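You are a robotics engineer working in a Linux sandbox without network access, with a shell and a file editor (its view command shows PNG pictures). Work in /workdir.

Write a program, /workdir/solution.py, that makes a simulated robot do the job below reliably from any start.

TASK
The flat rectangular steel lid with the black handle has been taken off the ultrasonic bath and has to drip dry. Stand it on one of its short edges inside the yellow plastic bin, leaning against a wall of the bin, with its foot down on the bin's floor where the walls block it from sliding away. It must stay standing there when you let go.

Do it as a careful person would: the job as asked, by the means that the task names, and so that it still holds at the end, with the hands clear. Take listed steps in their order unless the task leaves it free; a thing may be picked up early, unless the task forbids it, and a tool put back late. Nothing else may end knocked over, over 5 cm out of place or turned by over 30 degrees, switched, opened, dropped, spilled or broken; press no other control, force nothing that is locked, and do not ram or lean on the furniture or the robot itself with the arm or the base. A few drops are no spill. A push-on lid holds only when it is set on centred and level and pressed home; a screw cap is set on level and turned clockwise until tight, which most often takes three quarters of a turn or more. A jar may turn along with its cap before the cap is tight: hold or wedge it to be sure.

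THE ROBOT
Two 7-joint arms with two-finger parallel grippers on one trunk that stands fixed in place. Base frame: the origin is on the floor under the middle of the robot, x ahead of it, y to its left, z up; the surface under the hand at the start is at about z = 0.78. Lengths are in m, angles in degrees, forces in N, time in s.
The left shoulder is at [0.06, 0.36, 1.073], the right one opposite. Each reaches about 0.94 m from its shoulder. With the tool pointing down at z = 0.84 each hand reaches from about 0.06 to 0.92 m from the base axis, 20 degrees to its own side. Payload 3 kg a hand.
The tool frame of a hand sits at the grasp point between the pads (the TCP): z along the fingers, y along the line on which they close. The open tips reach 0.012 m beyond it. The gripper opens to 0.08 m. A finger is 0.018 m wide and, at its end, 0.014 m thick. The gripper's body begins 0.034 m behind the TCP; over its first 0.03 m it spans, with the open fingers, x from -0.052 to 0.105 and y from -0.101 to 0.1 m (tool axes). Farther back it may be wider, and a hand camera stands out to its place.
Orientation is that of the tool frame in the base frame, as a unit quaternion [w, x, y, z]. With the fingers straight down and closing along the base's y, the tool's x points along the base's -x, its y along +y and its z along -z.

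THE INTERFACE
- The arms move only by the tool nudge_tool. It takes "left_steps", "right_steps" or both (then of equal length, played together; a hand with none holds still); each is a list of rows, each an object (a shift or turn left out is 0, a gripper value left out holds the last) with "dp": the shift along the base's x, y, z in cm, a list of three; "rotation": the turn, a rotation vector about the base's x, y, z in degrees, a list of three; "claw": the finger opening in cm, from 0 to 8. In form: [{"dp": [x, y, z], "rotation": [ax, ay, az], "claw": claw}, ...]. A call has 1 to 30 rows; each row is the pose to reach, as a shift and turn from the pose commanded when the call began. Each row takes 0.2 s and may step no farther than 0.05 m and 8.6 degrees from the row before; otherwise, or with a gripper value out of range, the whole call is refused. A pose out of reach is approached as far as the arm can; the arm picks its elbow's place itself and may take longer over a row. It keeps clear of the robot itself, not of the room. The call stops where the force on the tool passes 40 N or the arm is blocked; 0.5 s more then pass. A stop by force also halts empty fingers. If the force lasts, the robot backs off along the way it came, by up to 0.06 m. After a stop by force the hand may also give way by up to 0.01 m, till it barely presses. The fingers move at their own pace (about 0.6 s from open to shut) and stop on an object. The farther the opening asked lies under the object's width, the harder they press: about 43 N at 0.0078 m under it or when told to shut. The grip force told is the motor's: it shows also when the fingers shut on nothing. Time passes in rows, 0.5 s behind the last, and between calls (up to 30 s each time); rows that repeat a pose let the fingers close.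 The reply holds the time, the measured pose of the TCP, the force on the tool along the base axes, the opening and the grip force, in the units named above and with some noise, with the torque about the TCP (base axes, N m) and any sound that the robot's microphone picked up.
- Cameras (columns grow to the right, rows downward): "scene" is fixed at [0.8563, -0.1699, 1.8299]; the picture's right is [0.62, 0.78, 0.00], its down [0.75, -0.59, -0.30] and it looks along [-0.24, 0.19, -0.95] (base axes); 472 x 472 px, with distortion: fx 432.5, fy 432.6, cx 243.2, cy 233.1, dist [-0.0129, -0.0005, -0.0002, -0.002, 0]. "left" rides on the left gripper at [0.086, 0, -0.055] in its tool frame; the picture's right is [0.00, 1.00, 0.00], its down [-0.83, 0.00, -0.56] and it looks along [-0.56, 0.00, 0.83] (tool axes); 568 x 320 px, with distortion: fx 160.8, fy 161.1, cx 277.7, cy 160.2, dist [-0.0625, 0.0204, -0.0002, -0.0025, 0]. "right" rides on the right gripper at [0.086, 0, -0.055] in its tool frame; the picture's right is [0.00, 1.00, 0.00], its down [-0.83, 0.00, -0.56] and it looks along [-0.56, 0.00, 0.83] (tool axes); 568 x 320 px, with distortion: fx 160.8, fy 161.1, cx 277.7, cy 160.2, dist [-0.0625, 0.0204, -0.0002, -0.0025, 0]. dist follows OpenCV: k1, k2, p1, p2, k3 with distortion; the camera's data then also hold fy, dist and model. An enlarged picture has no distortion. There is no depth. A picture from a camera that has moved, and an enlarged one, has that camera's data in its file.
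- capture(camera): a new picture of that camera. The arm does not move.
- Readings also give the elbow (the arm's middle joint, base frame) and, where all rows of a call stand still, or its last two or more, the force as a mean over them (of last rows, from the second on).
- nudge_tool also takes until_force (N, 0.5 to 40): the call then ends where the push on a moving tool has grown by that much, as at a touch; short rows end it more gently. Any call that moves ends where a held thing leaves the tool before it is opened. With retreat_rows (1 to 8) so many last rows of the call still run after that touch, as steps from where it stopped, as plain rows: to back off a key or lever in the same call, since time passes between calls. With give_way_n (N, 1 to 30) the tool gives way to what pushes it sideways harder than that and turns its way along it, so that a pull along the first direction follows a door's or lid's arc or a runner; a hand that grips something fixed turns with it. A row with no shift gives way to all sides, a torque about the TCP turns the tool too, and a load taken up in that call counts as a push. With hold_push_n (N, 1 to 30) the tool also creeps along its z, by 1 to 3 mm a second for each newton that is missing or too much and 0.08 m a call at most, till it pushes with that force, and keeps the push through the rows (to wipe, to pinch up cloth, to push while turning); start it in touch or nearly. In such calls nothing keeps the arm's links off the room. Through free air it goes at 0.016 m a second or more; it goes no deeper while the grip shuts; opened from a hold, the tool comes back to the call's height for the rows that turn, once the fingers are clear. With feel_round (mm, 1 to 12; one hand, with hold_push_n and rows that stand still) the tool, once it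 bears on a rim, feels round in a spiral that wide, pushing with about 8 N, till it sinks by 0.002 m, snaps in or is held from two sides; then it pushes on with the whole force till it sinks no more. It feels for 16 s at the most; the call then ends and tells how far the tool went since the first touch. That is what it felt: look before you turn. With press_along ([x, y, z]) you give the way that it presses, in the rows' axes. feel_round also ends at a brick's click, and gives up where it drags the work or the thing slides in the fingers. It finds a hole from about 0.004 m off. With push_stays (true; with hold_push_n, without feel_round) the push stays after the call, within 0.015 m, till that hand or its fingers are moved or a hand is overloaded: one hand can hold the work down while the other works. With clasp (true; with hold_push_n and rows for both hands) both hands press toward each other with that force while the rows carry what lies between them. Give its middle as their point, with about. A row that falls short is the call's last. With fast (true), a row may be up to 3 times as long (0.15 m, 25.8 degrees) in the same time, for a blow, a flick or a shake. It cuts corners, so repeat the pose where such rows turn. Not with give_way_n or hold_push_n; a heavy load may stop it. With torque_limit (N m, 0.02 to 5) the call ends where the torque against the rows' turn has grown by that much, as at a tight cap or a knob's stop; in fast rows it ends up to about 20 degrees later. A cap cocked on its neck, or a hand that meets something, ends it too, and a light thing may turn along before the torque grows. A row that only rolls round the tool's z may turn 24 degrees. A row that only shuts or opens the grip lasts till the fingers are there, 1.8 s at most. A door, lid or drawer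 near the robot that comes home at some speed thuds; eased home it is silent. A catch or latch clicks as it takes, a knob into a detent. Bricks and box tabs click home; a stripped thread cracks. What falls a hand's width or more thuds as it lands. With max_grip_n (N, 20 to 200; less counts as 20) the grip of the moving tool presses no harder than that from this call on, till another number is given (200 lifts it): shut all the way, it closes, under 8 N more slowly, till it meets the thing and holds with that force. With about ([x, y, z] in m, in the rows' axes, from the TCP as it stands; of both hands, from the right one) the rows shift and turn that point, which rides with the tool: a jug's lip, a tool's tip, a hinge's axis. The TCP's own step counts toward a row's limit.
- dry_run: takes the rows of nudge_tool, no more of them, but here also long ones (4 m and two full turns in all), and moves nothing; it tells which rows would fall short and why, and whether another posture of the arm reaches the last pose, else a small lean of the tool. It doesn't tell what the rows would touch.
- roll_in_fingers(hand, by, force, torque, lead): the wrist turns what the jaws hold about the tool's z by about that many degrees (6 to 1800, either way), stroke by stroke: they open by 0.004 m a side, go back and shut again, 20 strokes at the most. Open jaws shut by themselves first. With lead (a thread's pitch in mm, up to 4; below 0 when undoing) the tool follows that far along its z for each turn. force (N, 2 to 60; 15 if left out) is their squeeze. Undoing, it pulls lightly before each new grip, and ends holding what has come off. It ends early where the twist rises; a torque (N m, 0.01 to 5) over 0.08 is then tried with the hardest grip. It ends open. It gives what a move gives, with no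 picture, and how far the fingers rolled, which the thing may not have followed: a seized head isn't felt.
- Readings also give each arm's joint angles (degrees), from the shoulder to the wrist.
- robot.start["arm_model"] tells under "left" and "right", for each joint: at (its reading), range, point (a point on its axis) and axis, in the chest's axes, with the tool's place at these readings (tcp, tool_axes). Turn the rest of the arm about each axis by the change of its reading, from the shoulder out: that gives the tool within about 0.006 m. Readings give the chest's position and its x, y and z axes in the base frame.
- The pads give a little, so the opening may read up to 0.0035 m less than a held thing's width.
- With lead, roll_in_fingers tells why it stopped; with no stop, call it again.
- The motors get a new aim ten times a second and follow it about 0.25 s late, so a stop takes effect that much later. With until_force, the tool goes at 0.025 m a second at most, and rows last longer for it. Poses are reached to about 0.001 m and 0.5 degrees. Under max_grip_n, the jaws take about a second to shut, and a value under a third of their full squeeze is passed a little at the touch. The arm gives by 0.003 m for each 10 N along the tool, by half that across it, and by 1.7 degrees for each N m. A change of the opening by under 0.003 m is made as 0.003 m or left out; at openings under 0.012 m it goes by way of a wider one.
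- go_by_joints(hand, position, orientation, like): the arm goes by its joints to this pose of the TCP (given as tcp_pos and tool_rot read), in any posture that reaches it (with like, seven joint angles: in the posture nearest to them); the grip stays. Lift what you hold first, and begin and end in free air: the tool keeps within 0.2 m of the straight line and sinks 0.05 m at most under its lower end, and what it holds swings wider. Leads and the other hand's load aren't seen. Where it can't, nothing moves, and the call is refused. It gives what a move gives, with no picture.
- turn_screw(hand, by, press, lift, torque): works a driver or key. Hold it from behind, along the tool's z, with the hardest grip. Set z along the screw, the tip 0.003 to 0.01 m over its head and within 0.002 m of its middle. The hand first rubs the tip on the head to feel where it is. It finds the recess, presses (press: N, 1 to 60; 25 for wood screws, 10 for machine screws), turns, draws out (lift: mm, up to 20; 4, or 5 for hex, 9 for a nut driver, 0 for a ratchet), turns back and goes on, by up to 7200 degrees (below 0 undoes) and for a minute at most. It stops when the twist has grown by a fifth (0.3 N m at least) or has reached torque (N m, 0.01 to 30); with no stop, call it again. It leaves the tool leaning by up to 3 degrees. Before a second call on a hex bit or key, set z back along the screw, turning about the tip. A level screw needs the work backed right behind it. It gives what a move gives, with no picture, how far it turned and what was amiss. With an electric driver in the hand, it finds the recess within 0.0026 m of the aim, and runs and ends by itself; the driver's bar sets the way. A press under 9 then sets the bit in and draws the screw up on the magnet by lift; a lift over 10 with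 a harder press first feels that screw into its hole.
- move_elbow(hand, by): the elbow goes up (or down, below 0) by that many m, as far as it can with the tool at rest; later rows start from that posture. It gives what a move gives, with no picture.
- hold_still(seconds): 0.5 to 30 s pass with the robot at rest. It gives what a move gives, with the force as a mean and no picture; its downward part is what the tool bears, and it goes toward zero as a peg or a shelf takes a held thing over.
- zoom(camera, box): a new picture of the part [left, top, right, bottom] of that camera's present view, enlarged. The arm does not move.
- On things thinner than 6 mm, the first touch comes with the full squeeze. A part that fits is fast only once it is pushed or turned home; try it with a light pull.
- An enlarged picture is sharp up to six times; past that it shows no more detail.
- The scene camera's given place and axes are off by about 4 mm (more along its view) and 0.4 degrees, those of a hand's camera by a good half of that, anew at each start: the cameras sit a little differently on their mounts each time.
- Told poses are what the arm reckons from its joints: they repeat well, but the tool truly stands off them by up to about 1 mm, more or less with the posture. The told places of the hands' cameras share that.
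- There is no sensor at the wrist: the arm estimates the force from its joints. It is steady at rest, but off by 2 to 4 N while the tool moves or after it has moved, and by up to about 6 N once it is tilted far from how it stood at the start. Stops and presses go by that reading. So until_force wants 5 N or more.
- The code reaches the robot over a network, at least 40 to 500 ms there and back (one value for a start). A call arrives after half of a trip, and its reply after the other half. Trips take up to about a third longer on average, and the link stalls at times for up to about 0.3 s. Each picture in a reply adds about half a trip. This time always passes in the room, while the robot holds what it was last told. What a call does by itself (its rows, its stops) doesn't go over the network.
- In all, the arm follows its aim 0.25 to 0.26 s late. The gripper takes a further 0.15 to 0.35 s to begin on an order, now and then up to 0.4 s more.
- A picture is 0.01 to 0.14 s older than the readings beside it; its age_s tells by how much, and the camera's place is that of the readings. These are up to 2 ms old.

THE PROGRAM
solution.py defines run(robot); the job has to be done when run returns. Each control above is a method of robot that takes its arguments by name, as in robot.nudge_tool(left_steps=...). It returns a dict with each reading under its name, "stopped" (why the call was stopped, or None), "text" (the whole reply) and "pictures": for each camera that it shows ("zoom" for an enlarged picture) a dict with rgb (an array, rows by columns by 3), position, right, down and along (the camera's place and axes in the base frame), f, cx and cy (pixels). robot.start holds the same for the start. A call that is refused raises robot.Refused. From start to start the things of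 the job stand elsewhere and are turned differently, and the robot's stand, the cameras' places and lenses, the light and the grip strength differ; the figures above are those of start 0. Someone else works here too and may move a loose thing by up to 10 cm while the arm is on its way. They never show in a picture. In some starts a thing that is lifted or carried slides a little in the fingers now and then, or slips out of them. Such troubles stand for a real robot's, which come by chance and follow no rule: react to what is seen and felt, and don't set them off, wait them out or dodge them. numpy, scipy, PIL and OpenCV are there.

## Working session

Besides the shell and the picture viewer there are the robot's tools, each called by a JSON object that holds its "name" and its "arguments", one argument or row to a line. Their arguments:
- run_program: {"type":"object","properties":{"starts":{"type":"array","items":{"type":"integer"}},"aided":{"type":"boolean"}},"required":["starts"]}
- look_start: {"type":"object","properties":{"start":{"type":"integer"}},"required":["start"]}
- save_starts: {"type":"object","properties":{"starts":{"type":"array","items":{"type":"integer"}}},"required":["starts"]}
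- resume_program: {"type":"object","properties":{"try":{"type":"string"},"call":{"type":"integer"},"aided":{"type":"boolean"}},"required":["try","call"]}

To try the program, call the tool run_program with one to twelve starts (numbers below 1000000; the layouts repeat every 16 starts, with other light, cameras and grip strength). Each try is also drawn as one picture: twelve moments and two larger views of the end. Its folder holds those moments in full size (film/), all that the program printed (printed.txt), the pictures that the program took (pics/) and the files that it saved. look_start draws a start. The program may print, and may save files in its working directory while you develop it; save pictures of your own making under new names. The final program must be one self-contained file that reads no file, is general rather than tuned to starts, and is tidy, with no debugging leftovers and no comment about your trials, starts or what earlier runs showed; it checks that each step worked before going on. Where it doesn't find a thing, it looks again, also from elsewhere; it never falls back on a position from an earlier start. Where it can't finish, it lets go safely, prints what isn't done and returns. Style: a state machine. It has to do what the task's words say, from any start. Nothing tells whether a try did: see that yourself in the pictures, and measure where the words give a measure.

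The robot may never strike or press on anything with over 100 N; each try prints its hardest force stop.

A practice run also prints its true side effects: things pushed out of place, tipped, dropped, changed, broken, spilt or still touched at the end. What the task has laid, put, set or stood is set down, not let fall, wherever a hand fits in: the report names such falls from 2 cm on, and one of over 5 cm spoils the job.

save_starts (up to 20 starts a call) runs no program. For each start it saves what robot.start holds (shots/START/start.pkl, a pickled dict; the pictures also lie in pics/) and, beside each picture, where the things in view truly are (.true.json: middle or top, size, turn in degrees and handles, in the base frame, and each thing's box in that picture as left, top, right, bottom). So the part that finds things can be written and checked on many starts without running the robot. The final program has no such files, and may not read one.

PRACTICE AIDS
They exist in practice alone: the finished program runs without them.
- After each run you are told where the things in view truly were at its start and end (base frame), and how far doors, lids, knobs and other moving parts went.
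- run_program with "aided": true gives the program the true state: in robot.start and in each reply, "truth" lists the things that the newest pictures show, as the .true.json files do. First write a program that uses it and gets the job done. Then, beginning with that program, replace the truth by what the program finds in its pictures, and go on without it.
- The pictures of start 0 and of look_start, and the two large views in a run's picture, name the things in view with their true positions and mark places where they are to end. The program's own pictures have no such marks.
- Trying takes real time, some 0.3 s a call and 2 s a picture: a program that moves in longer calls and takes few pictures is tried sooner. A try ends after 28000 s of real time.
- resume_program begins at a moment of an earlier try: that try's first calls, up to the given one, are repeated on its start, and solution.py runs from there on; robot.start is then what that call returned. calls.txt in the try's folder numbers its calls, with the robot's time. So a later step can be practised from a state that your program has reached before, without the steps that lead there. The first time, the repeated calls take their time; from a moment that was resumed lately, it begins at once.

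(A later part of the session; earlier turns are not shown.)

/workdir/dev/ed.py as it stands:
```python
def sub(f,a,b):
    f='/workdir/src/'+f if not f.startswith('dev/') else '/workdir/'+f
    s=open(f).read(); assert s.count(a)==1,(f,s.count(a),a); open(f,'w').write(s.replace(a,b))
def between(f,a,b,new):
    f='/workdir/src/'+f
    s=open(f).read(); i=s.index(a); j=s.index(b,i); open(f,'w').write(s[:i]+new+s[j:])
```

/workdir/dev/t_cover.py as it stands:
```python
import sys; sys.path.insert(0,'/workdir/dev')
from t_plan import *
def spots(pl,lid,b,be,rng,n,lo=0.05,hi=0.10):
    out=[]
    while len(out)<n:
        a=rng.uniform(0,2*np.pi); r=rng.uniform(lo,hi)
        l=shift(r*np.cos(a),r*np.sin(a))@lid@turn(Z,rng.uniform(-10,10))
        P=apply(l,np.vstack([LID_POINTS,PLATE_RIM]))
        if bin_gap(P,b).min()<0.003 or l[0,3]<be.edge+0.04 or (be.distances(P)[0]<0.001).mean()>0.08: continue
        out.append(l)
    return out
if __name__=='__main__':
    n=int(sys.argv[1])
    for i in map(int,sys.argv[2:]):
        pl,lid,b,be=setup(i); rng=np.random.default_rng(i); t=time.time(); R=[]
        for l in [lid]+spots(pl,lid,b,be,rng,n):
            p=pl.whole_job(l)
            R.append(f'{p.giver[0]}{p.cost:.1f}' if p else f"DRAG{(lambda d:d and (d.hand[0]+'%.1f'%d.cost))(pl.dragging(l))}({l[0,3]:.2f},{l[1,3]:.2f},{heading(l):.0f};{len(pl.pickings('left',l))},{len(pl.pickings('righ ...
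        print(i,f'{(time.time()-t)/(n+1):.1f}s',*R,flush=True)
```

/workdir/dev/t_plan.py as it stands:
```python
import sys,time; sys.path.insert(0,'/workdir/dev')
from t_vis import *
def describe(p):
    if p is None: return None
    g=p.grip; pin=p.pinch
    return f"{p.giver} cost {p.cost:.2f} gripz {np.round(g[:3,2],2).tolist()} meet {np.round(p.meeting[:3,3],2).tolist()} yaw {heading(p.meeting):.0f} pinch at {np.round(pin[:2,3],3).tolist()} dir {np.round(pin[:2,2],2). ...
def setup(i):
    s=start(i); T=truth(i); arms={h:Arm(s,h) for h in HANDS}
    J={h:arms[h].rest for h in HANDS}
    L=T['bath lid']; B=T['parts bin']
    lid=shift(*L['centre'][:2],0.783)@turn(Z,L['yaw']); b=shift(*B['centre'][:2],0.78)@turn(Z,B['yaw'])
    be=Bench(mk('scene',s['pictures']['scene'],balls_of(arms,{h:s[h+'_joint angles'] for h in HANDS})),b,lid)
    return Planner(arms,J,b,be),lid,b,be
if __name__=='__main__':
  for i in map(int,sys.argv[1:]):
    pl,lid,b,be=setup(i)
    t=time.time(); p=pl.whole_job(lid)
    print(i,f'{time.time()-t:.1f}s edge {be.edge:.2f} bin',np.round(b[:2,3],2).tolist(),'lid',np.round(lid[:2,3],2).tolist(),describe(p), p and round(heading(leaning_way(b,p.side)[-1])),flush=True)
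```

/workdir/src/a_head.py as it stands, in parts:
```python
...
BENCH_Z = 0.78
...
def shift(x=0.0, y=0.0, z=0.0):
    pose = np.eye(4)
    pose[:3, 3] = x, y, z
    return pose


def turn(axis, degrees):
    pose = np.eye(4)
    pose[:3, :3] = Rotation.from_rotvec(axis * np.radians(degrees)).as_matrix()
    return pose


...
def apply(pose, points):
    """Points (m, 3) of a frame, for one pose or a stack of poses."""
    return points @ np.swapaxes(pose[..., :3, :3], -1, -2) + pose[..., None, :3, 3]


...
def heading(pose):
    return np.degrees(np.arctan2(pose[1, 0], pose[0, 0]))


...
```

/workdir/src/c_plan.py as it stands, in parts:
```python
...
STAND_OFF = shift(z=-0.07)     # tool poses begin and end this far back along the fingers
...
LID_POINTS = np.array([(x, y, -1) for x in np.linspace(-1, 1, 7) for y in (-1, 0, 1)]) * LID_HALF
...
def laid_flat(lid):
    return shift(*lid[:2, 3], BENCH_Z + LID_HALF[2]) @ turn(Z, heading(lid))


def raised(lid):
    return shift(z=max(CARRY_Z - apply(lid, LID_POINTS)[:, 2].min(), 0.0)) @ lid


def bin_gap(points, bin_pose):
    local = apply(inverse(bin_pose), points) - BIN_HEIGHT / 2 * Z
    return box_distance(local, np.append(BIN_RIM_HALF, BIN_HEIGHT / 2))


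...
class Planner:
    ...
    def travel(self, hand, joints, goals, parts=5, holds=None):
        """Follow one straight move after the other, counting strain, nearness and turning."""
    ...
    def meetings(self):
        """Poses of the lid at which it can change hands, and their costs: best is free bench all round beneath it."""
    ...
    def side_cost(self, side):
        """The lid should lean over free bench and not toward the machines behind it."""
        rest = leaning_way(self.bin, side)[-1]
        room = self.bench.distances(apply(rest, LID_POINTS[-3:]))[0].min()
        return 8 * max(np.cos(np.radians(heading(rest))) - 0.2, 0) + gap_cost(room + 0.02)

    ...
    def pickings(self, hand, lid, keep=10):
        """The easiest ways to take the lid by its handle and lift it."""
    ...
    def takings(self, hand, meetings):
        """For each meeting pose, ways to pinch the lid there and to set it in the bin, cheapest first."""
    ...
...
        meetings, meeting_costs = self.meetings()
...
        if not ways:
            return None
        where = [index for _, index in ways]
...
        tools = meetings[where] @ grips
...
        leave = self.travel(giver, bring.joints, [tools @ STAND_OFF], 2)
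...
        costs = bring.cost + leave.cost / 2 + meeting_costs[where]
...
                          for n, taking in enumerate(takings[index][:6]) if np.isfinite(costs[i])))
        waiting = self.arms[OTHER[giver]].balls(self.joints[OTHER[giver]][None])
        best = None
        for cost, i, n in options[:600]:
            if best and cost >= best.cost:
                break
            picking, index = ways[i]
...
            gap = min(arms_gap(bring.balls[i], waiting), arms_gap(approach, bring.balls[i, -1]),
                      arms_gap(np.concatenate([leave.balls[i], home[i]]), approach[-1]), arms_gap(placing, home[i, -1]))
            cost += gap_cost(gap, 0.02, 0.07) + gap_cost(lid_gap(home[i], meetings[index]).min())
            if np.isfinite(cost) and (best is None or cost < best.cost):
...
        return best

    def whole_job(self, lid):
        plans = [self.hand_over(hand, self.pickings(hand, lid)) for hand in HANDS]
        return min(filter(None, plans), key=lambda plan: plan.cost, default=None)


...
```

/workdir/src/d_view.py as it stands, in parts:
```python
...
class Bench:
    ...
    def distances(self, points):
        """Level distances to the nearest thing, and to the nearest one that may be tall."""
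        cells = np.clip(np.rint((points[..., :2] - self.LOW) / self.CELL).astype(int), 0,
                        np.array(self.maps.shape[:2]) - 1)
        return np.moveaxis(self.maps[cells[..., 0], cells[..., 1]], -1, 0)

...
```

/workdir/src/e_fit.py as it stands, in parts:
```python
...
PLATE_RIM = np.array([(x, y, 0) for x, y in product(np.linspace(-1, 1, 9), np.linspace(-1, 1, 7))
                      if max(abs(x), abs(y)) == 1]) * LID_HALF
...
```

```bash
cd /workdir; cat > /tmp/t3.py <<'E'
import sys; sys.path.insert(0,'/workdir/dev')
from t_plan import *
for i in map(int,sys.argv[1:]):
    pl,lid,b,be=setup(i); p=pl.whole_job(lid); m=p.meeting
    P=apply(laid_flat(m),np.vstack([PLATE_RIM,LID_POINTS]))+[0,0,.02]
    print(i,f'{p.giver} cost {p.cost:.1f} meet',np.round(m[:2,3],2).tolist(),f'hd {heading(m):.0f} depth {m[0,3]-be.edge:.2f} bin {1000*bin_gap(P,b).min():.0f} things {1000*be.distances(P)[0].min():.0f} pinch',np.round(p.pinch[1,3],2),np.round(p.pinch[:2,2],1),flush=True)
E
export OMP_NUM_THREADS=1 OPENBLAS_NUM_THREADS=1; both(){ (python /tmp/t3.py 0 1 2 3 4 5 6 7 > /tmp/a.txt & python /tmp/t3.py 8 9 10 11 12 13 14 15 > /tmp/b.txt; wait); cat /tmp/a.txt /tmp/b.txt; }; both
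python - <<'E'
import sys; sys.path.insert(0,'dev')
from ed import *
between('c_plan.py','    def meetings(','    def side_cost','''    def meetings(self, keep=150):
        """Poses of the lid at which it can change hands, and their costs: best is free bench all round beneath it."""
        flat = np.array([shift(self.bench.edge + depth, y, BENCH_Z + 0.01) @ turn(Z, yaw)
                         for depth, y, yaw in product((0.09, 0.15), np.arange(-0.12, 0.27, 0.055), range(0, 360, 20))])
        ground = apply(flat, LID_POINTS)
        room = np.minimum(bin_gap(ground, self.bin), self.bench.distances(ground)[0]).min(axis=1)
        costs = (2.5 * np.maximum(1 - room / 0.04, 0).clip(0, 1.5) ** 2 + np.abs(flat[:, 1, 3] - self.bin[1, 3])
                 + 0.03 / (flat[:, 0, 3] - self.bench.edge))
        best = np.argsort(costs)[:keep]
        return np.array([raised(pose @ turn(Y, -30)) for pose in flat[best]]), costs[best]

''')
E
both
```

```text
0 left cost 2.0 meet [0.78, 0.16] hd -100 depth 0.15 bin 63 things 48 pinch 0.0 [-1.  0.]
1 left cost 2.3 meet [0.72, 0.09] hd -80 depth 0.09 bin -18 things 160 pinch 0.0 [-1.  0.]
2 left cost 4.9 meet [0.71, 0.16] hd -100 depth 0.09 bin 15 things 53 pinch -0.06 [-0.  1.]
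3 left cost 3.8 meet [0.71, 0.16] hd -140 depth 0.09 bin 29 things 20 pinch 0.06 [-1.  0.]
4 left cost 2.1 meet [0.77, 0.16] hd -100 depth 0.15 bin 30 things 22 pinch -0.06 [-0.3  1. ]
5 left cost 3.9 meet [0.71, 0.16] hd -40 depth 0.09 bin -12 things 6 pinch -0.06 [-0.7  0.7]
6 left cost 3.9 meet [0.73, -0.12] hd -80 depth 0.15 bin -23 things 0 pinch 0.0 [-1.  0.]
7 left cost 3.8 meet [0.73, 0.09] hd 180 depth 0.09 bin 69 things 111 pinch 0.06 [-0.9 -0.5]
8 left cost 2.0 meet [0.72, 0.16] hd -140 depth 0.09 bin 62 things 70 pinch 0.06 [-0.5 -0.9]
9 left cost 1.5 meet [0.72, 0.09] hd -120 depth 0.15 bin -23 things 87 pinch 0.06 [-0.7 -0.7]
10 left cost 3.6 meet [0.77, 0.23] hd -140 depth 0.09 bin 126 things 89 pinch 0.06 [-0.7 -0.7]
11 left cost 2.8 meet [0.77, 0.09] hd -100 depth 0.09 bin -23 things 44 pinch 0.0 [-1.  0.]
12 left cost 5.9 meet [0.72, 0.23] hd -60 depth 0.09 bin -23 things 99 pinch -0.06 [-0.9  0.5]
13 left cost 3.0 meet [0.82, 0.23] hd -80 depth 0.15 bin 156 things 75 pinch -0.06 [-0.9  0.5]
14 left cost 2.3 meet [0.72, 0.16] hd -140 depth 0.09 bin 56 things 70 pinch 0.06 [-1.  0.]
15 left cost 3.3 meet [0.83, 0.23] hd -80 depth 0.15 bin 46 things 73 pinch -0.06 [-0.9  0.5]
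0 left cost 2.0 meet [0.78, 0.15] hd -100 depth 0.15 bin 58 things 48 pinch 0.0 [-1.  0.]
1 left cost 2.6 meet [0.72, 0.1] hd -120 depth 0.09 bin 29 things 122 pinch 0.0 [-1.  0.]
2 left cost 5.0 meet [0.77, 0.21] hd -80 depth 0.15 bin 68 things 72 pinch -0.06 [-1.   0.3]
3 left cost 3.9 meet [0.71, 0.21] hd -160 depth 0.09 bin 44 things 29 pinch 0.06 [-1.  -0.3]
4 left cost 2.5 meet [0.77, 0.21] hd -100 depth 0.15 bin 80 things 72 pinch -0.06 [-0.3  1. ]
5 left cost 4.0 meet [0.77, 0.26] hd -60 depth 0.15 bin 81 things 56 pinch -0.06 [-0.9  0.5]
6 left cost 5.8 meet [0.67, 0.26] hd -80 depth 0.09 bin 11 things 68 pinch 0.0 [-1.  0.]
7 left cost 3.9 meet [0.73, 0.15] hd 180 depth 0.09 bin 134 things 89 pinch 0.06 [-0.9 -0.5]
8 left cost 2.0 meet [0.72, 0.15] hd -140 depth 0.09 bin 58 things 72 pinch 0.06 [-0.5 -0.9]
9 left cost 1.5 meet [0.66, 0.1] hd -160 depth 0.09 bin 56 things 125 pinch 0.06 [-0.5 -0.9]
10 left cost 3.6 meet [0.77, 0.21] hd -140 depth 0.09 bin 106 things 100 pinch 0.06 [-0.7 -0.7]
11 left cost 3.2 meet [0.77, 0.26] hd -80 depth 0.09 bin 51 things 54 pinch -0.06 [-1.   0.3]
12 left cost 8.2 meet [0.72, 0.26] hd -60 depth 0.09 bin 1 things 86 pinch -0.06 [-0.9  0.5]
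13 left cost 3.0 meet [0.82, 0.21] hd -80 depth 0.15 bin 137 things 76 pinch -0.06 [-0.9  0.5]
14 left cost 2.3 meet [0.72, 0.15] hd -140 depth 0.09 bin 52 things 66 pinch 0.06 [-1.  0.]
15 left cost 3.5 meet [0.77, 0.21] hd -80 depth 0.09 bin 37 things 136 pinch -0.06 [-0.9  0.5]
```

```bash
cd /workdir; cat > /tmp/t4.py <<'E'
import sys; sys.path.insert(0,'/workdir/dev')
from t_plan import *
for i in map(int,sys.argv[1:]):
    pl,lid,b,be=setup(i); P=pl.pickings('left',lid); M,C=pl.meetings(keep=288); T=pl.takings('right',M)
    print(i,'pick',[round(p.cost,1) for p in P],'side',[round(float(pl.side_cost(s)),1) for s in (0,180)])
    rows=[]
    for k in T:
        G=np.array([p.grip for p in P]); tools=M[k]@G
        br=pl.travel('left',np.array([p.joints for p in P]),[tools],8,G); lv=pl.travel('left',br.joints,[tools@STAND_OFF],2)
        c=br.cost+lv.cost/2+[p.cost for p in P]; j=c.argmin()
        rows.append((c[j]+C[k]+T[k][0].cost,k,f'{np.round(M[k][:2,3],2).tolist()} hd {heading(M[k]):.0f} meet {C[k]:.1f} pick {P[j].cost:.1f} bring {br.cost[j]:.1f} leave {lv.cost[j]:.1f} take {T[k][0].cost:.1f}'))
    for r in sorted(rows)[:6]: print(f'  {r[0]:.1f}',r[1],r[2])
E
OMP_NUM_THREADS=1 python /tmp/t4.py 12 6 2
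```

```text
12 pick [np.float64(1.1), np.float64(1.1), np.float64(1.4), np.float64(1.4), np.float64(1.4), np.float64(1.4), np.float64(1.6), np.float64(1.6), np.float64(1.6), np.float64(1.6)] side [0.0, 3.3]
  3.8 3 [0.72, 0.26] hd -160 meet 0.6 pick 1.4 bring 0.7 leave 1.0 take 0.6
  4.0 0 [0.72, 0.26] hd -140 meet 0.6 pick 1.4 bring 0.9 leave 0.9 take 0.7
  5.3 19 [0.72, 0.26] hd 120 meet 2.8 pick 1.6 bring 0.1 leave 0.0 take 0.8
  5.7 21 [0.72, 0.21] hd -140 meet 3.0 pick 1.4 bring 0.5 leave 0.0 take 0.7
  6.3 277 [0.72, 0.21] hd 120 meet 4.0 pick 1.6 bring 0.1 leave 0.3 take 0.5
  6.4 245 [0.72, 0.15] hd 100 meet 3.9 pick 1.6 bring 0.2 leave 0.0 take 0.8
6 pick [np.float64(1.3), np.float64(1.3), np.float64(1.3), np.float64(1.3), np.float64(1.6), np.float64(1.6), np.float64(1.8), np.float64(1.8), np.float64(2.1), np.float64(2.1)] side [0.0, 0.7]
  4.4 5 [0.67, 0.26] hd 180 meet 0.6 pick 2.1 bring 0.9 leave 0.0 take 0.8
  5.0 21 [0.67, 0.26] hd 120 meet 2.5 pick 1.3 bring 0.4 leave 0.0 take 0.8
  5.5 17 [0.67, 0.26] hd 160 meet 2.4 pick 1.6 bring 0.1 leave 1.4 take 0.6
  5.6 8 [0.67, 0.26] hd -140 meet 1.0 pick 1.6 bring 0.5 leave 1.6 take 1.6
  5.8 11 [0.67, 0.26] hd -80 meet 1.9 pick 1.8 bring 0.7 leave 0.4 take 1.3
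  5.9 29 [0.67, 0.26] hd 140 meet 3.6 pick 1.6 bring 0.1 leave 0.0 take 0.5
2 pick [np.float64(1.5), np.float64(1.5), np.float64(2.3), np.float64(2.3), np.float64(2.4), np.float64(2.4), np.float64(4.9), np.float64(4.9), np.float64(5.1), np.float64(5.1)] side [0.3, 0.0]
  3.1 63 [0.71, 0.21] hd 180 meet 0.6 pick 1.5 bring 0.1 leave 0.0 take 0.8
  3.2 62 [0.71, 0.21] hd 160 meet 0.6 pick 1.5 bring 0.1 leave 0.0 take 1.0
  3.3 88 [0.71, 0.15] hd 160 meet 0.8 pick 1.5 bring 0.1 leave 0.0 take 0.9
  3.4 38 [0.71, 0.15] hd -140 meet 0.6 pick 1.5 bring 0.4 leave 0.0 take 1.0
  3.5 48 [0.71, 0.21] hd -100 meet 0.6 pick 1.5 bring 0.6 leave 0.0 take 0.8
  3.5 93 [0.71, 0.1] hd -140 meet 1.0 pick 1.5 bring 0.1 leave 0.0 take 1.0
```

```bash
cd /workdir; python - <<'E'
import sys; sys.path.insert(0,'dev')
from ed import *
sub('c_plan.py','takings[index][:6]','takings[index][:14]')
sub('c_plan.py','options[:600]','options[:1500]')
sub('c_plan.py','(0.09, 0.15), np','(0.08, 0.14), np')
E
export OMP_NUM_THREADS=1 OPENBLAS_NUM_THREADS=1; both(){ (python /tmp/t3.py 0 1 2 3 4 5 6 7 > /tmp/a.txt & python /tmp/t3.py 8 9 10 11 12 13 14 15 > /tmp/b.txt; wait); cat /tmp/a.txt /tmp/b.txt; }; both;  (python dev/t_cover.py 10 0 1 2 3 4 5 6 7 > /tmp/a.txt & python dev/t_cover.py 10 8 9 10 11 12 13 14 15 > /tmp/b.txt; wait); cat /tmp/a.txt /tmp/b.txt | sed 's/([^)]*)//g'
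```

```text
0 left cost 2.0 meet [0.77, 0.15] hd -100 depth 0.14 bin 57 things 52 pinch 0.0 [-1.  0.]
1 left cost 2.4 meet [0.71, 0.1] hd -120 depth 0.08 bin 36 things 127 pinch 0.0 [-1.  0.]
2 left cost 5.0 meet [0.76, 0.21] hd -80 depth 0.14 bin 71 things 73 pinch -0.06 [-1.   0.3]
3 left cost 3.7 meet [0.7, 0.21] hd -160 depth 0.08 bin 47 things 33 pinch 0.06 [-1.  -0.3]
4 left cost 2.4 meet [0.76, 0.21] hd -100 depth 0.14 bin 77 things 72 pinch -0.06 [-0.3  1. ]
5 left cost 3.6 meet [0.7, 0.26] hd 160 depth 0.08 bin 103 things 75 pinch 0.06 [-0.7 -0.7]
6 left cost 5.5 meet [0.66, 0.26] hd -80 depth 0.08 bin 14 things 80 pinch 0.0 [-1.  0.]
7 left cost 3.8 meet [0.72, 0.1] hd 160 depth 0.08 bin 41 things 135 pinch 0.06 [-0.7 -0.7]
8 left cost 2.0 meet [0.71, 0.15] hd -140 depth 0.08 bin 65 things 79 pinch 0.06 [-0.5 -0.9]
9 left cost 1.4 meet [0.71, 0.15] hd -140 depth 0.14 bin 55 things 60 pinch 0.06 [-0.5 -0.9]
10 left cost 3.6 meet [0.76, 0.21] hd -140 depth 0.08 bin 105 things 110 pinch 0.06 [-0.7 -0.7]
11 left cost 3.1 meet [0.76, 0.26] hd -80 depth 0.08 bin 54 things 62 pinch -0.06 [-1.   0.3]
12 left cost 4.8 meet [0.71, 0.26] hd 180 depth 0.08 bin 15 things 96 pinch 0.06 [-0.9 -0.5]
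13 left cost 3.0 meet [0.81, 0.21] hd -80 depth 0.14 bin 135 things 88 pinch -0.06 [-0.9  0.5]
14 left cost 2.3 meet [0.71, 0.15] hd -140 depth 0.08 bin 58 things 72 pinch 0.06 [-1.  0.]
15 left cost 3.5 meet [0.82, 0.26] hd -80 depth 0.14 bin 82 things 75 pinch -0.06 [-0.9  0.5]
0 2.2s l2.0 l1.7 l2.7 l1.6 l3.1 l2.1 l2.8 l2.6 l2.6 l1.6 l3.1
1 1.8s l2.4 l1.6 l4.9 l2.2 l1.8 l3.3 l2.5 l8.0 l2.4 l1.8 l5.8
2 1.5s l5.0 l6.1 l4.1 l3.5 l3.9 l5.0 l3.0 l5.4 l4.3 l3.1 l3.2
3 1.9s l3.7 l4.6 l3.5 l4.2 l4.9 l4.8 l3.2 l3.1 l3.4 l2.9 l3.2
4 2.4s l2.4 l2.5 l2.7 l2.1 l3.1 l2.7 l2.6 l2.8 l2.5 l2.2 l2.8
5 1.6s l3.6 l4.1 l3.7 l5.4 l4.4 l3.7 l3.1 l4.3 l2.8 l3.1 l3.7
6 2.5s l5.5 l5.0 l6.1 l5.7 l5.2 l5.8 l5.4 l4.7 l4.9 l5.2 l4.7
7 2.1s l3.8 l4.0 DRAGl1.9 l2.8 l3.9 l2.9 DRAGl1.2 DRAGl1.8 l3.0 l3.0 l6.4
8 2.3s l2.0 l2.3 l1.9 l2.4 l2.4 l2.3 l1.9 l2.2 l3.1 l2.3 l2.4
9 3.5s l1.4 l1.6 l1.6 l1.5 l1.7 l1.6 l1.6 l1.5 l1.5 l1.5 l1.6
10 1.5s l3.6 DRAGl0.7 l8.8 DRAGl0.8 l2.2 DRAGl0.6 DRAGl1.1 DRAGl0.6 l2.4 l2.4 l5.5
11 1.6s l3.1 l4.5 l4.1 l4.1 l2.6 l2.6 l4.0 l3.0 l2.7 l2.6 l3.5
12 2.2s l4.8 l8.9 l6.4 l4.3 l4.6 l5.1 l5.2 l4.8 l6.1 l6.1 l7.0
13 2.2s l3.0 l2.9 l4.6 l4.0 l3.5 l2.7 l3.1 l3.0 l6.8 l6.0 l3.1
14 3.0s l2.3 l2.1 l2.1 l1.9 l2.0 l2.4 l2.2 l2.1 l2.2 l1.9 l2.0
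15 1.4s l3.5 l3.1 l4.5 l3.2 l4.6 l3.9 l4.1 l3.2 l3.2 l4.6 l4.0
```

```bash
cd /workdir; ls; wc -l src/*.py dev/*.py; cat src/a_head.py src/b_arm.py src/c_plan.py
```

```text
dev
pics
runs
shots
solution.py
src
src_v1
start0
   103 src/a_head.py
   128 src/b_arm.py
   261 src/c_plan.py
   123 src/d_view.py
   373 src/e_fit.py
   135 src/f_robot.py
   306 src/g_job.py
    81 dev/aided1.py
    53 dev/aided2.py
    25 dev/cases.py
     9 dev/common.py
    28 dev/draw.py
     6 dev/ed.py
    39 dev/exp_base.py
     6 dev/force_drag.py
    12 dev/force_drop.py
    14 dev/force_fault.py
    13 dev/force_rim.py
    65 dev/harness.py
    15 dev/lib.py
    12 dev/replay.py
    10 dev/slip.py
    16 dev/summ.py
    16 dev/t_bias.py
    19 dev/t_cover.py
    21 dev/t_elbow.py
    22 dev/t_log.py
    28 dev/t_model.py
    22 dev/t_plain.py
    18 dev/t_plan.py
    33 dev/t_score.py
     8 dev/t_slips.py
    25 dev/t_vis.py
    14 dev/t_where.py
  2059 total
"""Stand the bath lid on a short edge in the yellow bin.

The lid is wider than the bin, so its foot goes along one long wall and its back rests on the
opposite one.  One hand lifts it by the handle and hands it to the other, which pinches its top
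edge and so stays outside the bin while it sets the lid down.

Frames.  Lid: origin in the middle of the plate, x along its length toward the end that will be
on top, z toward the handle.  Bin: origin under its middle, x across it, y toward its back wall.
"""
from collections import namedtuple
from itertools import product

import cv2
import numpy as np
from scipy import ndimage
from scipy.spatial.transform import Rotation

HANDS = ("left", "right")
OTHER = {"left": "right", "right": "left"}

BENCH_Z = 0.78
LOW_THINGS_Z = 0.91            # the bin and the loose things on the bench stay under this height
LOW_DEPTH = 0.34               # farther back than this from the bench's front edge stand tall machines

SHELF_X, SHELF_Y = 0.42, 0.495  # shelves stand at the robot's left, behind this x and beyond this y

LID_HALF = np.array([0.131, 0.084, 0.003])
LID_BEVEL = 0.0005
BAR_HEIGHT, BAR_HALF, BAR_RADIUS, BAR_BEND = 0.024, 0.041, 0.004, 0.010

BIN_HEIGHT, BIN_FLOOR, BIN_LIP = 0.125, 0.004, 0.069
BIN_RIM_HALF = np.array([0.0738, 0.1172])
BIN_BASE_HALF = np.array([0.0688, 0.1120])
BIN_INSIDE = 0.071             # from the middle to the inner face of a long wall

X, Y, Z = np.eye(3)


# ---------------------------------------------------------------- poses

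def unit(vectors):
    return vectors / np.maximum(np.linalg.norm(vectors, axis=-1, keepdims=True), 1e-9)


def dot(first, second):
    return np.sum(first * second, axis=-1)


def shift(x=0.0, y=0.0, z=0.0):
    pose = np.eye(4)
    pose[:3, 3] = x, y, z
    return pose


def turn(axis, degrees):
    pose = np.eye(4)
    pose[:3, :3] = Rotation.from_rotvec(axis * np.radians(degrees)).as_matrix()
    return pose


def inverse(pose):
    return np.linalg.inv(pose)


def apply(pose, points):
    """Points (m, 3) of a frame, for one pose or a stack of poses."""
    return points @ np.swapaxes(pose[..., :3, :3], -1, -2) + pose[..., None, :3, 3]


def turn_between(first, second):
    """Rotation vectors, in base axes, that take the first orientations to the second."""
    change = second[..., :3, :3] @ np.swapaxes(first[..., :3, :3], -1, -2)
    return Rotation.from_matrix(change.reshape(-1, 3, 3)).as_rotvec().reshape(change.shape[:-1])


def apart(first, second):
    """Distance in m and angle in degrees between poses."""
    return (np.linalg.norm(second[..., :3, 3] - first[..., :3, 3], axis=-1),
            np.degrees(np.linalg.norm(turn_between(first, second), axis=-1)))


def blend(first, second, part):
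    """The poses that lie this part of the way along straight moves."""
    first, second = np.broadcast_arrays(first, second)
    step = Rotation.from_rotvec(part * turn_between(first, second).reshape(-1, 3)).as_matrix()
    pose = first + part * (second - first)
    pose[..., :3, :3] = step.reshape(pose.shape[:-2] + (3, 3)) @ first[..., :3, :3]
    return pose


def heading(pose):
    return np.degrees(np.arctan2(pose[1, 0], pose[0, 0]))


def slope(lid):
    return np.degrees(np.arcsin(np.clip(lid[2, 0], -1, 1)))


def box_distance(points, half):
    """Signed distance from points to a box about the origin."""
    out = np.abs(points) - half
    return np.linalg.norm(np.maximum(out, 0), axis=-1) + np.minimum(out.max(axis=-1), 0)


# ---------------------------------------------------------------- arms

# Joint angles at which the hands wait, high over the bench's edge; the left elbow is tucked in.
REST = {"left": (-26, -23, 23, 123, 9, 79, -5), "right": (6, -20, 4, 126, 1, 75, 9)}
TUCKED_Y = 0.28
SWEEP_PARTS = 10

# Balls (x, y, z, radius) in the tool frame that cover the gripper's body, its camera and the wrist.
HAND_BALLS = np.array(
    [(0, y, -0.064, 0.032) for y in (-0.075, -0.038, 0, 0.038, 0.075)]
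    + [(0.086, 0, -0.062, 0.026), (0.05, 0, -0.09, 0.025), (-0.028, 0, -0.07, 0.026),
       (0, 0, -0.125, 0.05), (0, 0, -0.175, 0.055), (0, 0, -0.235, 0.055)])
# Balls on the forearm: how far from the elbow to the wrist, how far along the axis of the nearer one, radius.
FOREARM_BALLS = np.array([(0, 0.06, 0.058), (0, -0.06, 0.058), (0.25, 0, 0.075), (0.5, 0, 0.075), (0.75, 0, 0.075),
                          (1, 0.06, 0.065), (1, -0.06, 0.065)])
BALL_RADII = np.concatenate([HAND_BALLS[:, 3], FOREARM_BALLS[:, 2]])


def finger_balls(opening):
    return np.array([(0, side * (opening / 2 + out), z, radius) for side in (1, -1)
                     for out, z, radius in ((0.007, 0.004, 0.012), (0.011, -0.012, 0.013), (0.016, -0.028, 0.016))])


Track = namedtuple("Track", "joints cost balls")


class Arm:
    """Kinematics of one arm, for many postures at once."""

    def __init__(self, start, hand):
        model = start["arm_model"][hand]
        axes, origin = np.array(start["chest axes"]), np.array(start["chest position"])
        self.at = np.radians(model["at"])
        self.low, self.high = np.radians(model["range"]).T
        self.points = np.array(model["point"]) @ axes + origin
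        self.axes = np.array(model["axis"]) @ axes
        self.axes /= np.linalg.norm(self.axes, axis=1, keepdims=True)
        self.crosses = np.cross(np.eye(3), self.axes[:, None])
        self.tool = shift(*(np.array(model["tcp"]) @ axes + origin))
        self.tool[:3, :3] = Rotation.from_matrix((np.array(model["tool_axes"]) @ axes).T).as_matrix()
        self.shoulder = self.points[0]
        self.last_joint = apply(inverse(self.tool), self.points[6:])[0]
        self.wrist_offset = np.linalg.norm(self.points[6] - self.points[5])
        self.span = (np.linalg.norm(self.points[3] - self.points[1])
                     + np.linalg.norm(self.points[5] - self.points[3]))
        self.rest = np.radians(REST[hand])
        self.parked = self.forward(self.rest[None])[0][0]

    def forward(self, joints):
        """Tool poses, and a point and the axis of each joint."""
        pose = np.tile(np.eye(4), (len(joints), 1, 1))
        link = pose.copy()
        points, axes = [], []
        for point, axis, cross, angle in zip(self.points, self.axes, self.crosses, (joints - self.at).T):
            points.append(pose[:, :3, :3] @ point + pose[:, :3, 3])
            axes.append(pose[:, :3, :3] @ axis)
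            angle = angle[:, None, None]
            link[:, :3, :3] = np.eye(3) + np.sin(angle) * cross + (1 - np.cos(angle)) * (cross @ cross)
            link[:, :3, 3] = point - link[:, :3, :3] @ point
            pose = pose @ link
        return pose @ self.tool, np.stack(points, 1), np.stack(axes, 1)

    def balls(self, joints):
        tool, points, axes = self.forward(joints)
        part, aside = FOREARM_BALLS[:, :1], FOREARM_BALLS[:, 1:2]
        forearm = (1 - part) * (points[:, 3:4] + aside * axes[:, 3:4]) + part * (points[:, 5:6] + aside * axes[:, 5:6])
        return np.concatenate([apply(tool, HAND_BALLS[:, :3]), forearm], axis=1)

    def may_reach(self, tools):
        """A quick test: could the wrist lie near enough to the shoulder?"""
        joint = apply(tools, self.last_joint[None])[:, 0] - self.shoulder
        along = np.abs(np.sum(joint * tools[:, :3, 2], axis=1))
        across = np.sqrt(np.sum(joint ** 2, axis=1) - along ** 2) - self.wrist_offset
        return np.hypot(along, across) < self.span

    def step(self, joints, goal, tuck=False):
        """One damped step toward the goals; the spare freedom keeps the joints off their ends, and may tuck the elbow in."""
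        tool, points, axes = self.forward(joints)
        error = np.hstack([goal[:, :3, 3] - tool[:, :3, 3], 0.3 * turn_between(tool, goal)])
        columns = np.concatenate([np.cross(axes, tool[:, None, :3, 3] - points), 0.3 * axes], axis=2)
        jacobian = np.swapaxes(columns, 1, 2)
        relief = 0.25 * (np.maximum(self.low + 0.45 - joints, 0) - np.maximum(joints - self.high + 0.45, 0))
        if tuck:
            outward = np.cross(axes[:, :3], points[:, 3:4] - points[:, :3])[..., 1]
            relief[:, :3] -= 30 * np.clip(points[:, 3, 1:2] - TUCKED_Y, 0, 0.04) * outward
        error -= (jacobian @ relief[..., None])[..., 0]
        weights = np.linalg.solve(jacobian @ columns + 2e-4 * np.eye(6), error[..., None])
        change = (columns @ weights)[..., 0] + relief
        change /= np.maximum(np.abs(change).max(axis=1, keepdims=True) / 0.35, 1)
        return np.clip(joints + change, self.low, self.high)

    def strain(self, joints, goal):
        """A cost that grows near the ends of the joints and of the reach, and is endless off the goal."""
        tool, points, _ = self.forward(joints)
        distance, angle = apart(tool, goal)
        room = np.degrees(np.minimum(joints - self.low, self.high - joints).min(axis=1))
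        slack = self.span - np.linalg.norm(points[:, 5] - self.shoulder, axis=1)
        strain = np.maximum(1 - room / 20, 0) ** 2 + np.maximum(1 - slack / 0.03, 0) ** 2
        return np.where((distance > 0.003) | (angle > 1.5) | (strain > 0.7), np.inf, 3 * strain)

    def along_line(self, joints, goal, parts, tuck=False):
        """The postures along straight tool moves, each with its aim."""
        joints = np.broadcast_to(joints, (len(goal), 7))
        first = self.forward(joints)[0]
        for part in np.arange(1, parts + 1) / parts:
            aim = blend(first, goal, part)
            for _ in range(4):
                joints = self.step(joints, aim, tuck)
            yield joints, aim

    def follow(self, joints, goal, parts=6):
        """Straight tool moves, in which the arm finds its own posture."""
        postures, aims = zip(*self.along_line(joints, goal, parts))
        return Track(postures[-1], np.max(list(map(self.strain, postures, aims)), axis=0),
                     np.stack(list(map(self.balls, postures)), axis=1))

    def sweep(self, first, last):
        """The arm's balls as it goes by its joints from the first postures to the last."""
        parts = np.arange(1, SWEEP_PARTS + 1) / SWEEP_PARTS
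        return np.stack([self.balls(first + part * (last - first)) for part in parts], axis=1)

    def swing(self, joints, goal):
        """Moves by the joints, to postures with the elbow tucked in."""
        last = list(self.along_line(joints, goal, 6, tuck=True))[-1][0]
        for _ in range(3):
            last = self.step(last, goal)
        return Track(last, self.strain(last, goal), self.sweep(joints, last))

# ---------------------------------------------------------------- planning

TOOL_DOWN = turn(Y, 180)
STAND_OFF = shift(z=-0.07)     # tool poses begin and end this far back along the fingers
CARRY_Z = 0.925                # the lid's lowest edge while it is carried
DRAG_LENGTH = 0.09
END_FOR_END = turn(Z, 180)

LID_POINTS = np.array([(x, y, -1) for x in np.linspace(-1, 1, 7) for y in (-1, 0, 1)]) * LID_HALF

# tool: the tool's pose in the lid's frame
Grip = namedtuple("Grip", "tool cost")
# joints: the giver's, with the lid lifted
Picking = namedtuple("Picking", "lid grip joints cost")
# approach, placing: the taker's balls on those ways
Taking = namedtuple("Taking", "pinch approach placing cost")
# The giver lifts the lid with the grip and brings it to the meeting pose, where the other hand pinches it.
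Plan = namedtuple("Plan", "giver lid grip meeting pinch cost")
# first, last: tool poses with the fingertips on the plate
Drag = namedtuple("Drag", "hand first last cost")


def handle_grips():
    """Grips on the handle's bar, leaning along it (pitch) or across it (roll) for more reach."""
    return [Grip(shift(z=BAR_HEIGHT - 0.002) @ turn(X, roll) @ turn(Y, pitch) @ turn(Z, spin) @ TOOL_DOWN,
                 0.8 * (pitch / 30) ** 2 + 3 * (roll / 20) ** 2)
            for pitch, roll, spin in product((0, 12, -12, 24, -24, 34, -34), (0, 10, -10, 20, -20), (0, 180))]


def edge_pinches():
    """Pinches of the plate at a top corner, from any direction, or in the middle of the top edge."""
    depth = 0.019
    places = [(0, 0)] + [(corner, corner * angle) for corner in (1, -1) for angle in range(0, 91, 15)]
    return [Grip(shift(LID_HALF[0] - depth, corner * (LID_HALF[1] - depth)) @ turn(Z, angle) @ turn(Y, -90)
                 @ turn(Z, spin), 0.2 * abs(corner))
            for (corner, angle), spin in product(places, (90, -90))]


def lid_on_foot(frame, across, height, degrees):
    """The lid rising along the frame's x from a foot edge at this place."""
    return frame @ shift(across, 0, height) @ turn(Y, -degrees) @ shift(LID_HALF[0], 0, LID_HALF[2])


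REST_FOOT = 0.004 - BIN_INSIDE
REST_SLOPE = np.degrees(np.arctan2(BIN_HEIGHT - BIN_FLOOR, BIN_INSIDE - REST_FOOT))


def leaning_way(bin_pose, side):
    """The lid's poses over the bin, low in it, and set down: its foot at the far wall, its back just off the rim."""
    frame = bin_pose @ turn(Z, side)
    return np.array([lid_on_foot(frame, REST_FOOT + 0.025, CARRY_Z - BENCH_Z, REST_SLOPE - 3),
                     lid_on_foot(frame, REST_FOOT + 0.016, BIN_FLOOR + 0.010, REST_SLOPE + 5),
                     lid_on_foot(frame, REST_FOOT + 0.001, BIN_FLOOR, REST_SLOPE + 2)])


def laid_flat(lid):
    return shift(*lid[:2, 3], BENCH_Z + LID_HALF[2]) @ turn(Z, heading(lid))


def raised(lid):
    return shift(z=max(CARRY_Z - apply(lid, LID_POINTS)[:, 2].min(), 0.0)) @ lid


def bin_gap(points, bin_pose):
    local = apply(inverse(bin_pose), points) - BIN_HEIGHT / 2 * Z
    return box_distance(local, np.append(BIN_RIM_HALF, BIN_HEIGHT / 2))


def lifted(lid, bin_pose):
    """The lid raised from where it lies, and drawn off the bin if it could catch on the rim."""
    near = bin_gap(apply(lid, LID_POINTS), bin_pose).min() < 0.03
    return shift(*(0.02 * near * unit(lid[:2, 3] - bin_pose[:2, 3]))) @ raised(lid)


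def gap_cost(gap, least=0.004, ample=0.035):
    return np.where(gap < least, np.inf, 2 * np.maximum(1 - gap / ample, 0) ** 2)


def lid_gap(balls, lid):
    """Least gap between the balls (n, m, 3) of an arm and the lid with its handle."""
    local = apply(inverse(lid), balls)
    bar = box_distance(local - BAR_HEIGHT / 2 * Z, np.array([BAR_HALF, 0, BAR_HEIGHT / 2]) + BAR_RADIUS)
    return (np.minimum(box_distance(local, LID_HALF), bar) - BALL_RADII[:balls.shape[-2]]).min(axis=-1)


def arms_gap(first, second):
    """Least gap between the balls of two arms, over all their moments."""
    between = first.reshape(-1, len(BALL_RADII), 1, 1, 3) - second.reshape(-1, len(BALL_RADII), 3)
    return (np.linalg.norm(between, axis=-1) - BALL_RADII[:, None, None] - BALL_RADII).min()


class Planner:
    """Chooses grips and poses that the arms can follow without touching anything."""

    def __init__(self, arms, joints, bin_pose, bench):
        self.arms, self.joints, self.bin, self.bench = arms, joints, bin_pose, bench

    def room_gap(self, points, radii):
        """Least gap from balls (n, ..., m, 3) to the bench, the shelves, the bin and the other things.

        The outlines of the other things are rough, so they make a way dear but never rule it out.
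        """
        shelves = np.hypot(np.maximum(points[..., 0] - SHELF_X, 0), np.maximum(SHELF_Y - points[..., 1], 0))
        gap = np.minimum.reduce([bin_gap(points, self.bin), points[..., 2] - BENCH_Z, shelves]) - radii
        return np.minimum(gap, np.maximum(self.bench.gap(points) - radii, 0.008)).reshape(len(points), -1).min(axis=1)

    def swing_cost(self, first, last, holds):
        """What it costs that a carried lid comes near the tall things between these tool poses."""
        lids = np.array([blend(first, last, part) @ inverse(holds) for part in np.linspace(0.1, 1, 6)])
        return gap_cost(self.bench.distances(apply(lids, LID_POINTS))[1].min(axis=(0, 2)) + 0.004, ample=0.05)

    def travel(self, hand, joints, goals, parts=5, holds=None):
        """Follow one straight move after the other, counting strain, nearness and turning."""
        arm, cost, extra, balls = self.arms[hand], 0.0, 0.0, []
        for goal in goals:
            joints = np.broadcast_to(joints, (len(goal), 7))
            first = arm.forward(joints)[0]
            extra = extra + 0.002 * apart(first, goal)[1] + (0 if holds is None else self.swing_cost(first, goal, holds))
            joints, strain, swept = arm.follow(joints, goal, parts)
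            cost = np.maximum(cost, strain + gap_cost(self.room_gap(swept, BALL_RADII)))
            balls.append(swept)
        return Track(joints, cost + extra, np.concatenate(balls, axis=1))

    def meetings(self, keep=150):
        """Poses of the lid at which it can change hands, and their costs: best is free bench all round beneath it."""
        flat = np.array([shift(self.bench.edge + depth, y, BENCH_Z + 0.01) @ turn(Z, yaw)
                         for depth, y, yaw in product((0.08, 0.14), np.arange(-0.12, 0.27, 0.055), range(0, 360, 20))])
        ground = apply(flat, LID_POINTS)
        room = np.minimum(bin_gap(ground, self.bin), self.bench.distances(ground)[0]).min(axis=1)
        costs = (2.5 * np.maximum(1 - room / 0.04, 0).clip(0, 1.5) ** 2 + np.abs(flat[:, 1, 3] - self.bin[1, 3])
                 + 0.03 / (flat[:, 0, 3] - self.bench.edge))
        best = np.argsort(costs)[:keep]
        return np.array([raised(pose @ turn(Y, -30)) for pose in flat[best]]), costs[best]

    def side_cost(self, side):
        """The lid should lean over free bench and not toward the machines behind it."""
        rest = leaning_way(self.bin, side)[-1]
        room = self.bench.distances(apply(rest, LID_POINTS[-3:]))[0].min()
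        return 8 * max(np.cos(np.radians(heading(rest))) - 0.2, 0) + gap_cost(room + 0.02)

    def placing(self, hand, joints, pinches, sides):
        """Carry the pinched lid into the bin, let go and draw back."""
        ways = {side: leaning_way(self.bin, side) for side in set(sides)}
        costs = {side: self.side_cost(side) for side in ways}
        tools = np.array([ways[side] for side in sides]) @ pinches[:, None]
        carry = self.travel(hand, joints, [tools[:, 0]], 8, pinches)
        lower = self.travel(hand, carry.joints, [tools[:, 1], tools[:, 2], tools[:, 2] @ STAND_OFF], 2)
        cost = np.maximum(carry.cost, lower.cost) + [costs[side] for side in sides]
        return Track(lower.joints, cost, np.concatenate([carry.balls, lower.balls], axis=1))

    def best_side(self, hand, pinch):
        cost = self.placing(hand, self.joints[hand], np.array([pinch, pinch]), (0, 180)).cost
        return (0, 180)[cost.argmin()] if np.isfinite(cost.min()) else None

    def approach(self, hand, goals):
        """Swing to stand off the first tool poses, then go straight to them and to the others."""
        come = self.arms[hand].swing(self.joints[hand], goals[0] @ STAND_OFF)
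        track = self.travel(hand, come.joints, goals, 3)
        cost = np.maximum(come.cost + gap_cost(self.room_gap(come.balls, BALL_RADII)), track.cost)
        return Track(track.joints, cost + 0.15 * np.abs(come.joints - self.joints[hand]).max(axis=1),
                     np.concatenate([come.balls, track.balls], axis=1))

    def pickings(self, hand, lid, keep=10):
        """The easiest ways to take the lid by its handle and lift it."""
        ways = list(product((lid, lid @ END_FOR_END), handle_grips()))
        tools = np.array([pose @ grip.tool for pose, grip in ways])
        track = self.approach(hand, [tools, lifted(lid, self.bin) @ inverse(lid) @ tools])
        cost = track.cost + [grip.cost for _, grip in ways]
        cost[lid_gap(apply(tools, HAND_BALLS[:, :3]), np.array([pose for pose, _ in ways])) < 0.002] = np.inf
        return [Picking(ways[i][0], ways[i][1].tool, track.joints[i], cost[i])
                for i in np.argsort(cost)[:keep] if np.isfinite(cost[i])]

    def usable_pinches(self):
        """Pinches and sides that leave the gripper clear of the lid and, at the end, of the room."""
        found = []
        for pinch, side in product(edge_pinches(), (0, 180)):
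            balls = apply(pinch.tool, HAND_BALLS[:, :3])[None]
            if lid_gap(balls, np.eye(4))[0] > 0.0:
                placed = apply(leaning_way(self.bin, side)[-1], balls)
                if np.isfinite(gap_cost(self.room_gap(placed, HAND_BALLS[:, 3])))[0]:
                    found.append((pinch, side))
        return found

    def takings(self, hand, meetings):
        """For each meeting pose, ways to pinch the lid there and to set it in the bin, cheapest first."""
        ways = list(product(range(len(meetings)), self.usable_pinches()))
        where = np.array([index for index, _ in ways])
        pinches = np.array([pinch.tool for _, (pinch, _) in ways])
        sides = np.array([side for _, (_, side) in ways])
        cost = np.array([pinch.cost for _, (pinch, _) in ways])
        tools = meetings[where] @ pinches
        rests = np.array([leaning_way(self.bin, side)[-1] for side in (0, 180)])[sides // 180] @ pinches
        arm = self.arms[hand]
        near = np.flatnonzero(arm.may_reach(tools) & arm.may_reach(rests) & (apart(tools, rests)[1] < 130))
        if not len(near):
            return {}
        come = self.approach(hand, [tools[near]])
        clear = np.min([lid_gap(come.balls[:, moment], meetings[where[near]]) for moment in range(SWEEP_PARTS)], axis=0)
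        cost[near] += come.cost + gap_cost(clear, 0.02, 0.05)
        good = np.isfinite(cost[near])
        if not good.any():
            return {}
        near, approach = near[good], come.balls[good]
        place = self.placing(hand, come.joints[good], pinches[near], sides[near])
        total = cost[near] + place.cost
        found = {}
        for i in np.argsort(total)[:np.isfinite(total).sum()]:
            found.setdefault(where[near[i]], []).append(Taking(pinches[near[i]], approach[i], place.balls[i], total[i]))
        return found

    def hand_over(self, giver, pickings):
        """The cheapest plan for a giver that has one of these pickings."""
        meetings, meeting_costs = self.meetings()
        takings = self.takings(OTHER[giver], meetings) if pickings else {}
        ways = list(product(pickings, takings))
        if not ways:
            return None
        where = [index for _, index in ways]
        grips = np.array([picking.grip for picking, _ in ways])
        tools = meetings[where] @ grips
        bring = self.travel(giver, np.array([picking.joints for picking, _ in ways]), [tools], 8, grips)
        leave = self.travel(giver, bring.joints, [tools @ STAND_OFF], 2)
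        home = self.arms[giver].sweep(leave.joints, self.arms[giver].rest)
        costs = bring.cost + leave.cost / 2 + meeting_costs[where]
        options = sorted(((costs[i] + picking.cost + taking.cost, i, n) for i, (picking, index) in enumerate(ways)
                          for n, taking in enumerate(takings[index][:14]) if np.isfinite(costs[i])))
        waiting = self.arms[OTHER[giver]].balls(self.joints[OTHER[giver]][None])
        best = None
        for cost, i, n in options[:1500]:
            if best and cost >= best.cost:
                break
            picking, index = ways[i]
            pinch, approach, placing, _ = takings[index][n]
            gap = min(arms_gap(bring.balls[i], waiting), arms_gap(approach, bring.balls[i, -1]),
                      arms_gap(np.concatenate([leave.balls[i], home[i]]), approach[-1]), arms_gap(placing, home[i, -1]))
            cost += gap_cost(gap, 0.02, 0.07) + gap_cost(lid_gap(home[i], meetings[index]).min())
            if np.isfinite(cost) and (best is None or cost < best.cost):
                best = Plan(giver, picking.lid, picking.grip, meetings[index], pinch, float(cost))
        return best

    def whole_job(self, lid):
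        plans = [self.hand_over(hand, self.pickings(hand, lid)) for hand in HANDS]
        return min(filter(None, plans), key=lambda plan: plan.cost, default=None)


    def dragging(self, lid):
        """The easiest way to pull a far lid toward a shoulder with the fingertips on its plate, or None."""
        drags = []
        for hand, aside in product(HANDS, range(-45, 46, 15)):
            x, y, _ = self.arms[hand].shoulder - lid[:3, 3]
            frame = shift(*lid[:3, 3]) @ turn(Z, np.degrees(np.arctan2(y, x)) + aside)
            out = np.min((LID_HALF[:2] - 0.025) / np.maximum(np.abs(frame[:3, 0] @ lid[:3, :2]), 1e-6))
            firsts = np.array([frame @ shift(out, 0, LID_HALF[2] + 0.018) @ turn(Z, -aside) @ turn(Y, pitch)
                               @ turn(Z, spin) @ TOOL_DOWN for pitch, spin in product((15, 25, 35, 45), (0, 180))])
            pull = shift(*(DRAG_LENGTH * frame[:3, 0]))
            swept = np.concatenate([apply(blend(lid, pull @ lid, part), LID_POINTS) for part in (0.5, 1)])
            room = np.minimum(bin_gap(swept, self.bin), np.maximum(self.bench.distances(swept)[0], 0.008)).min()
            costs = self.approach(hand, [firsts, pull @ firsts]).cost + gap_cost(room) + (aside / 45) ** 2
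            drags += [Drag(hand, first, pull @ first, cost) for first, cost in zip(firsts, costs) if np.isfinite(cost)]
        return min(drags, key=lambda drag: drag.cost, default=None)
```

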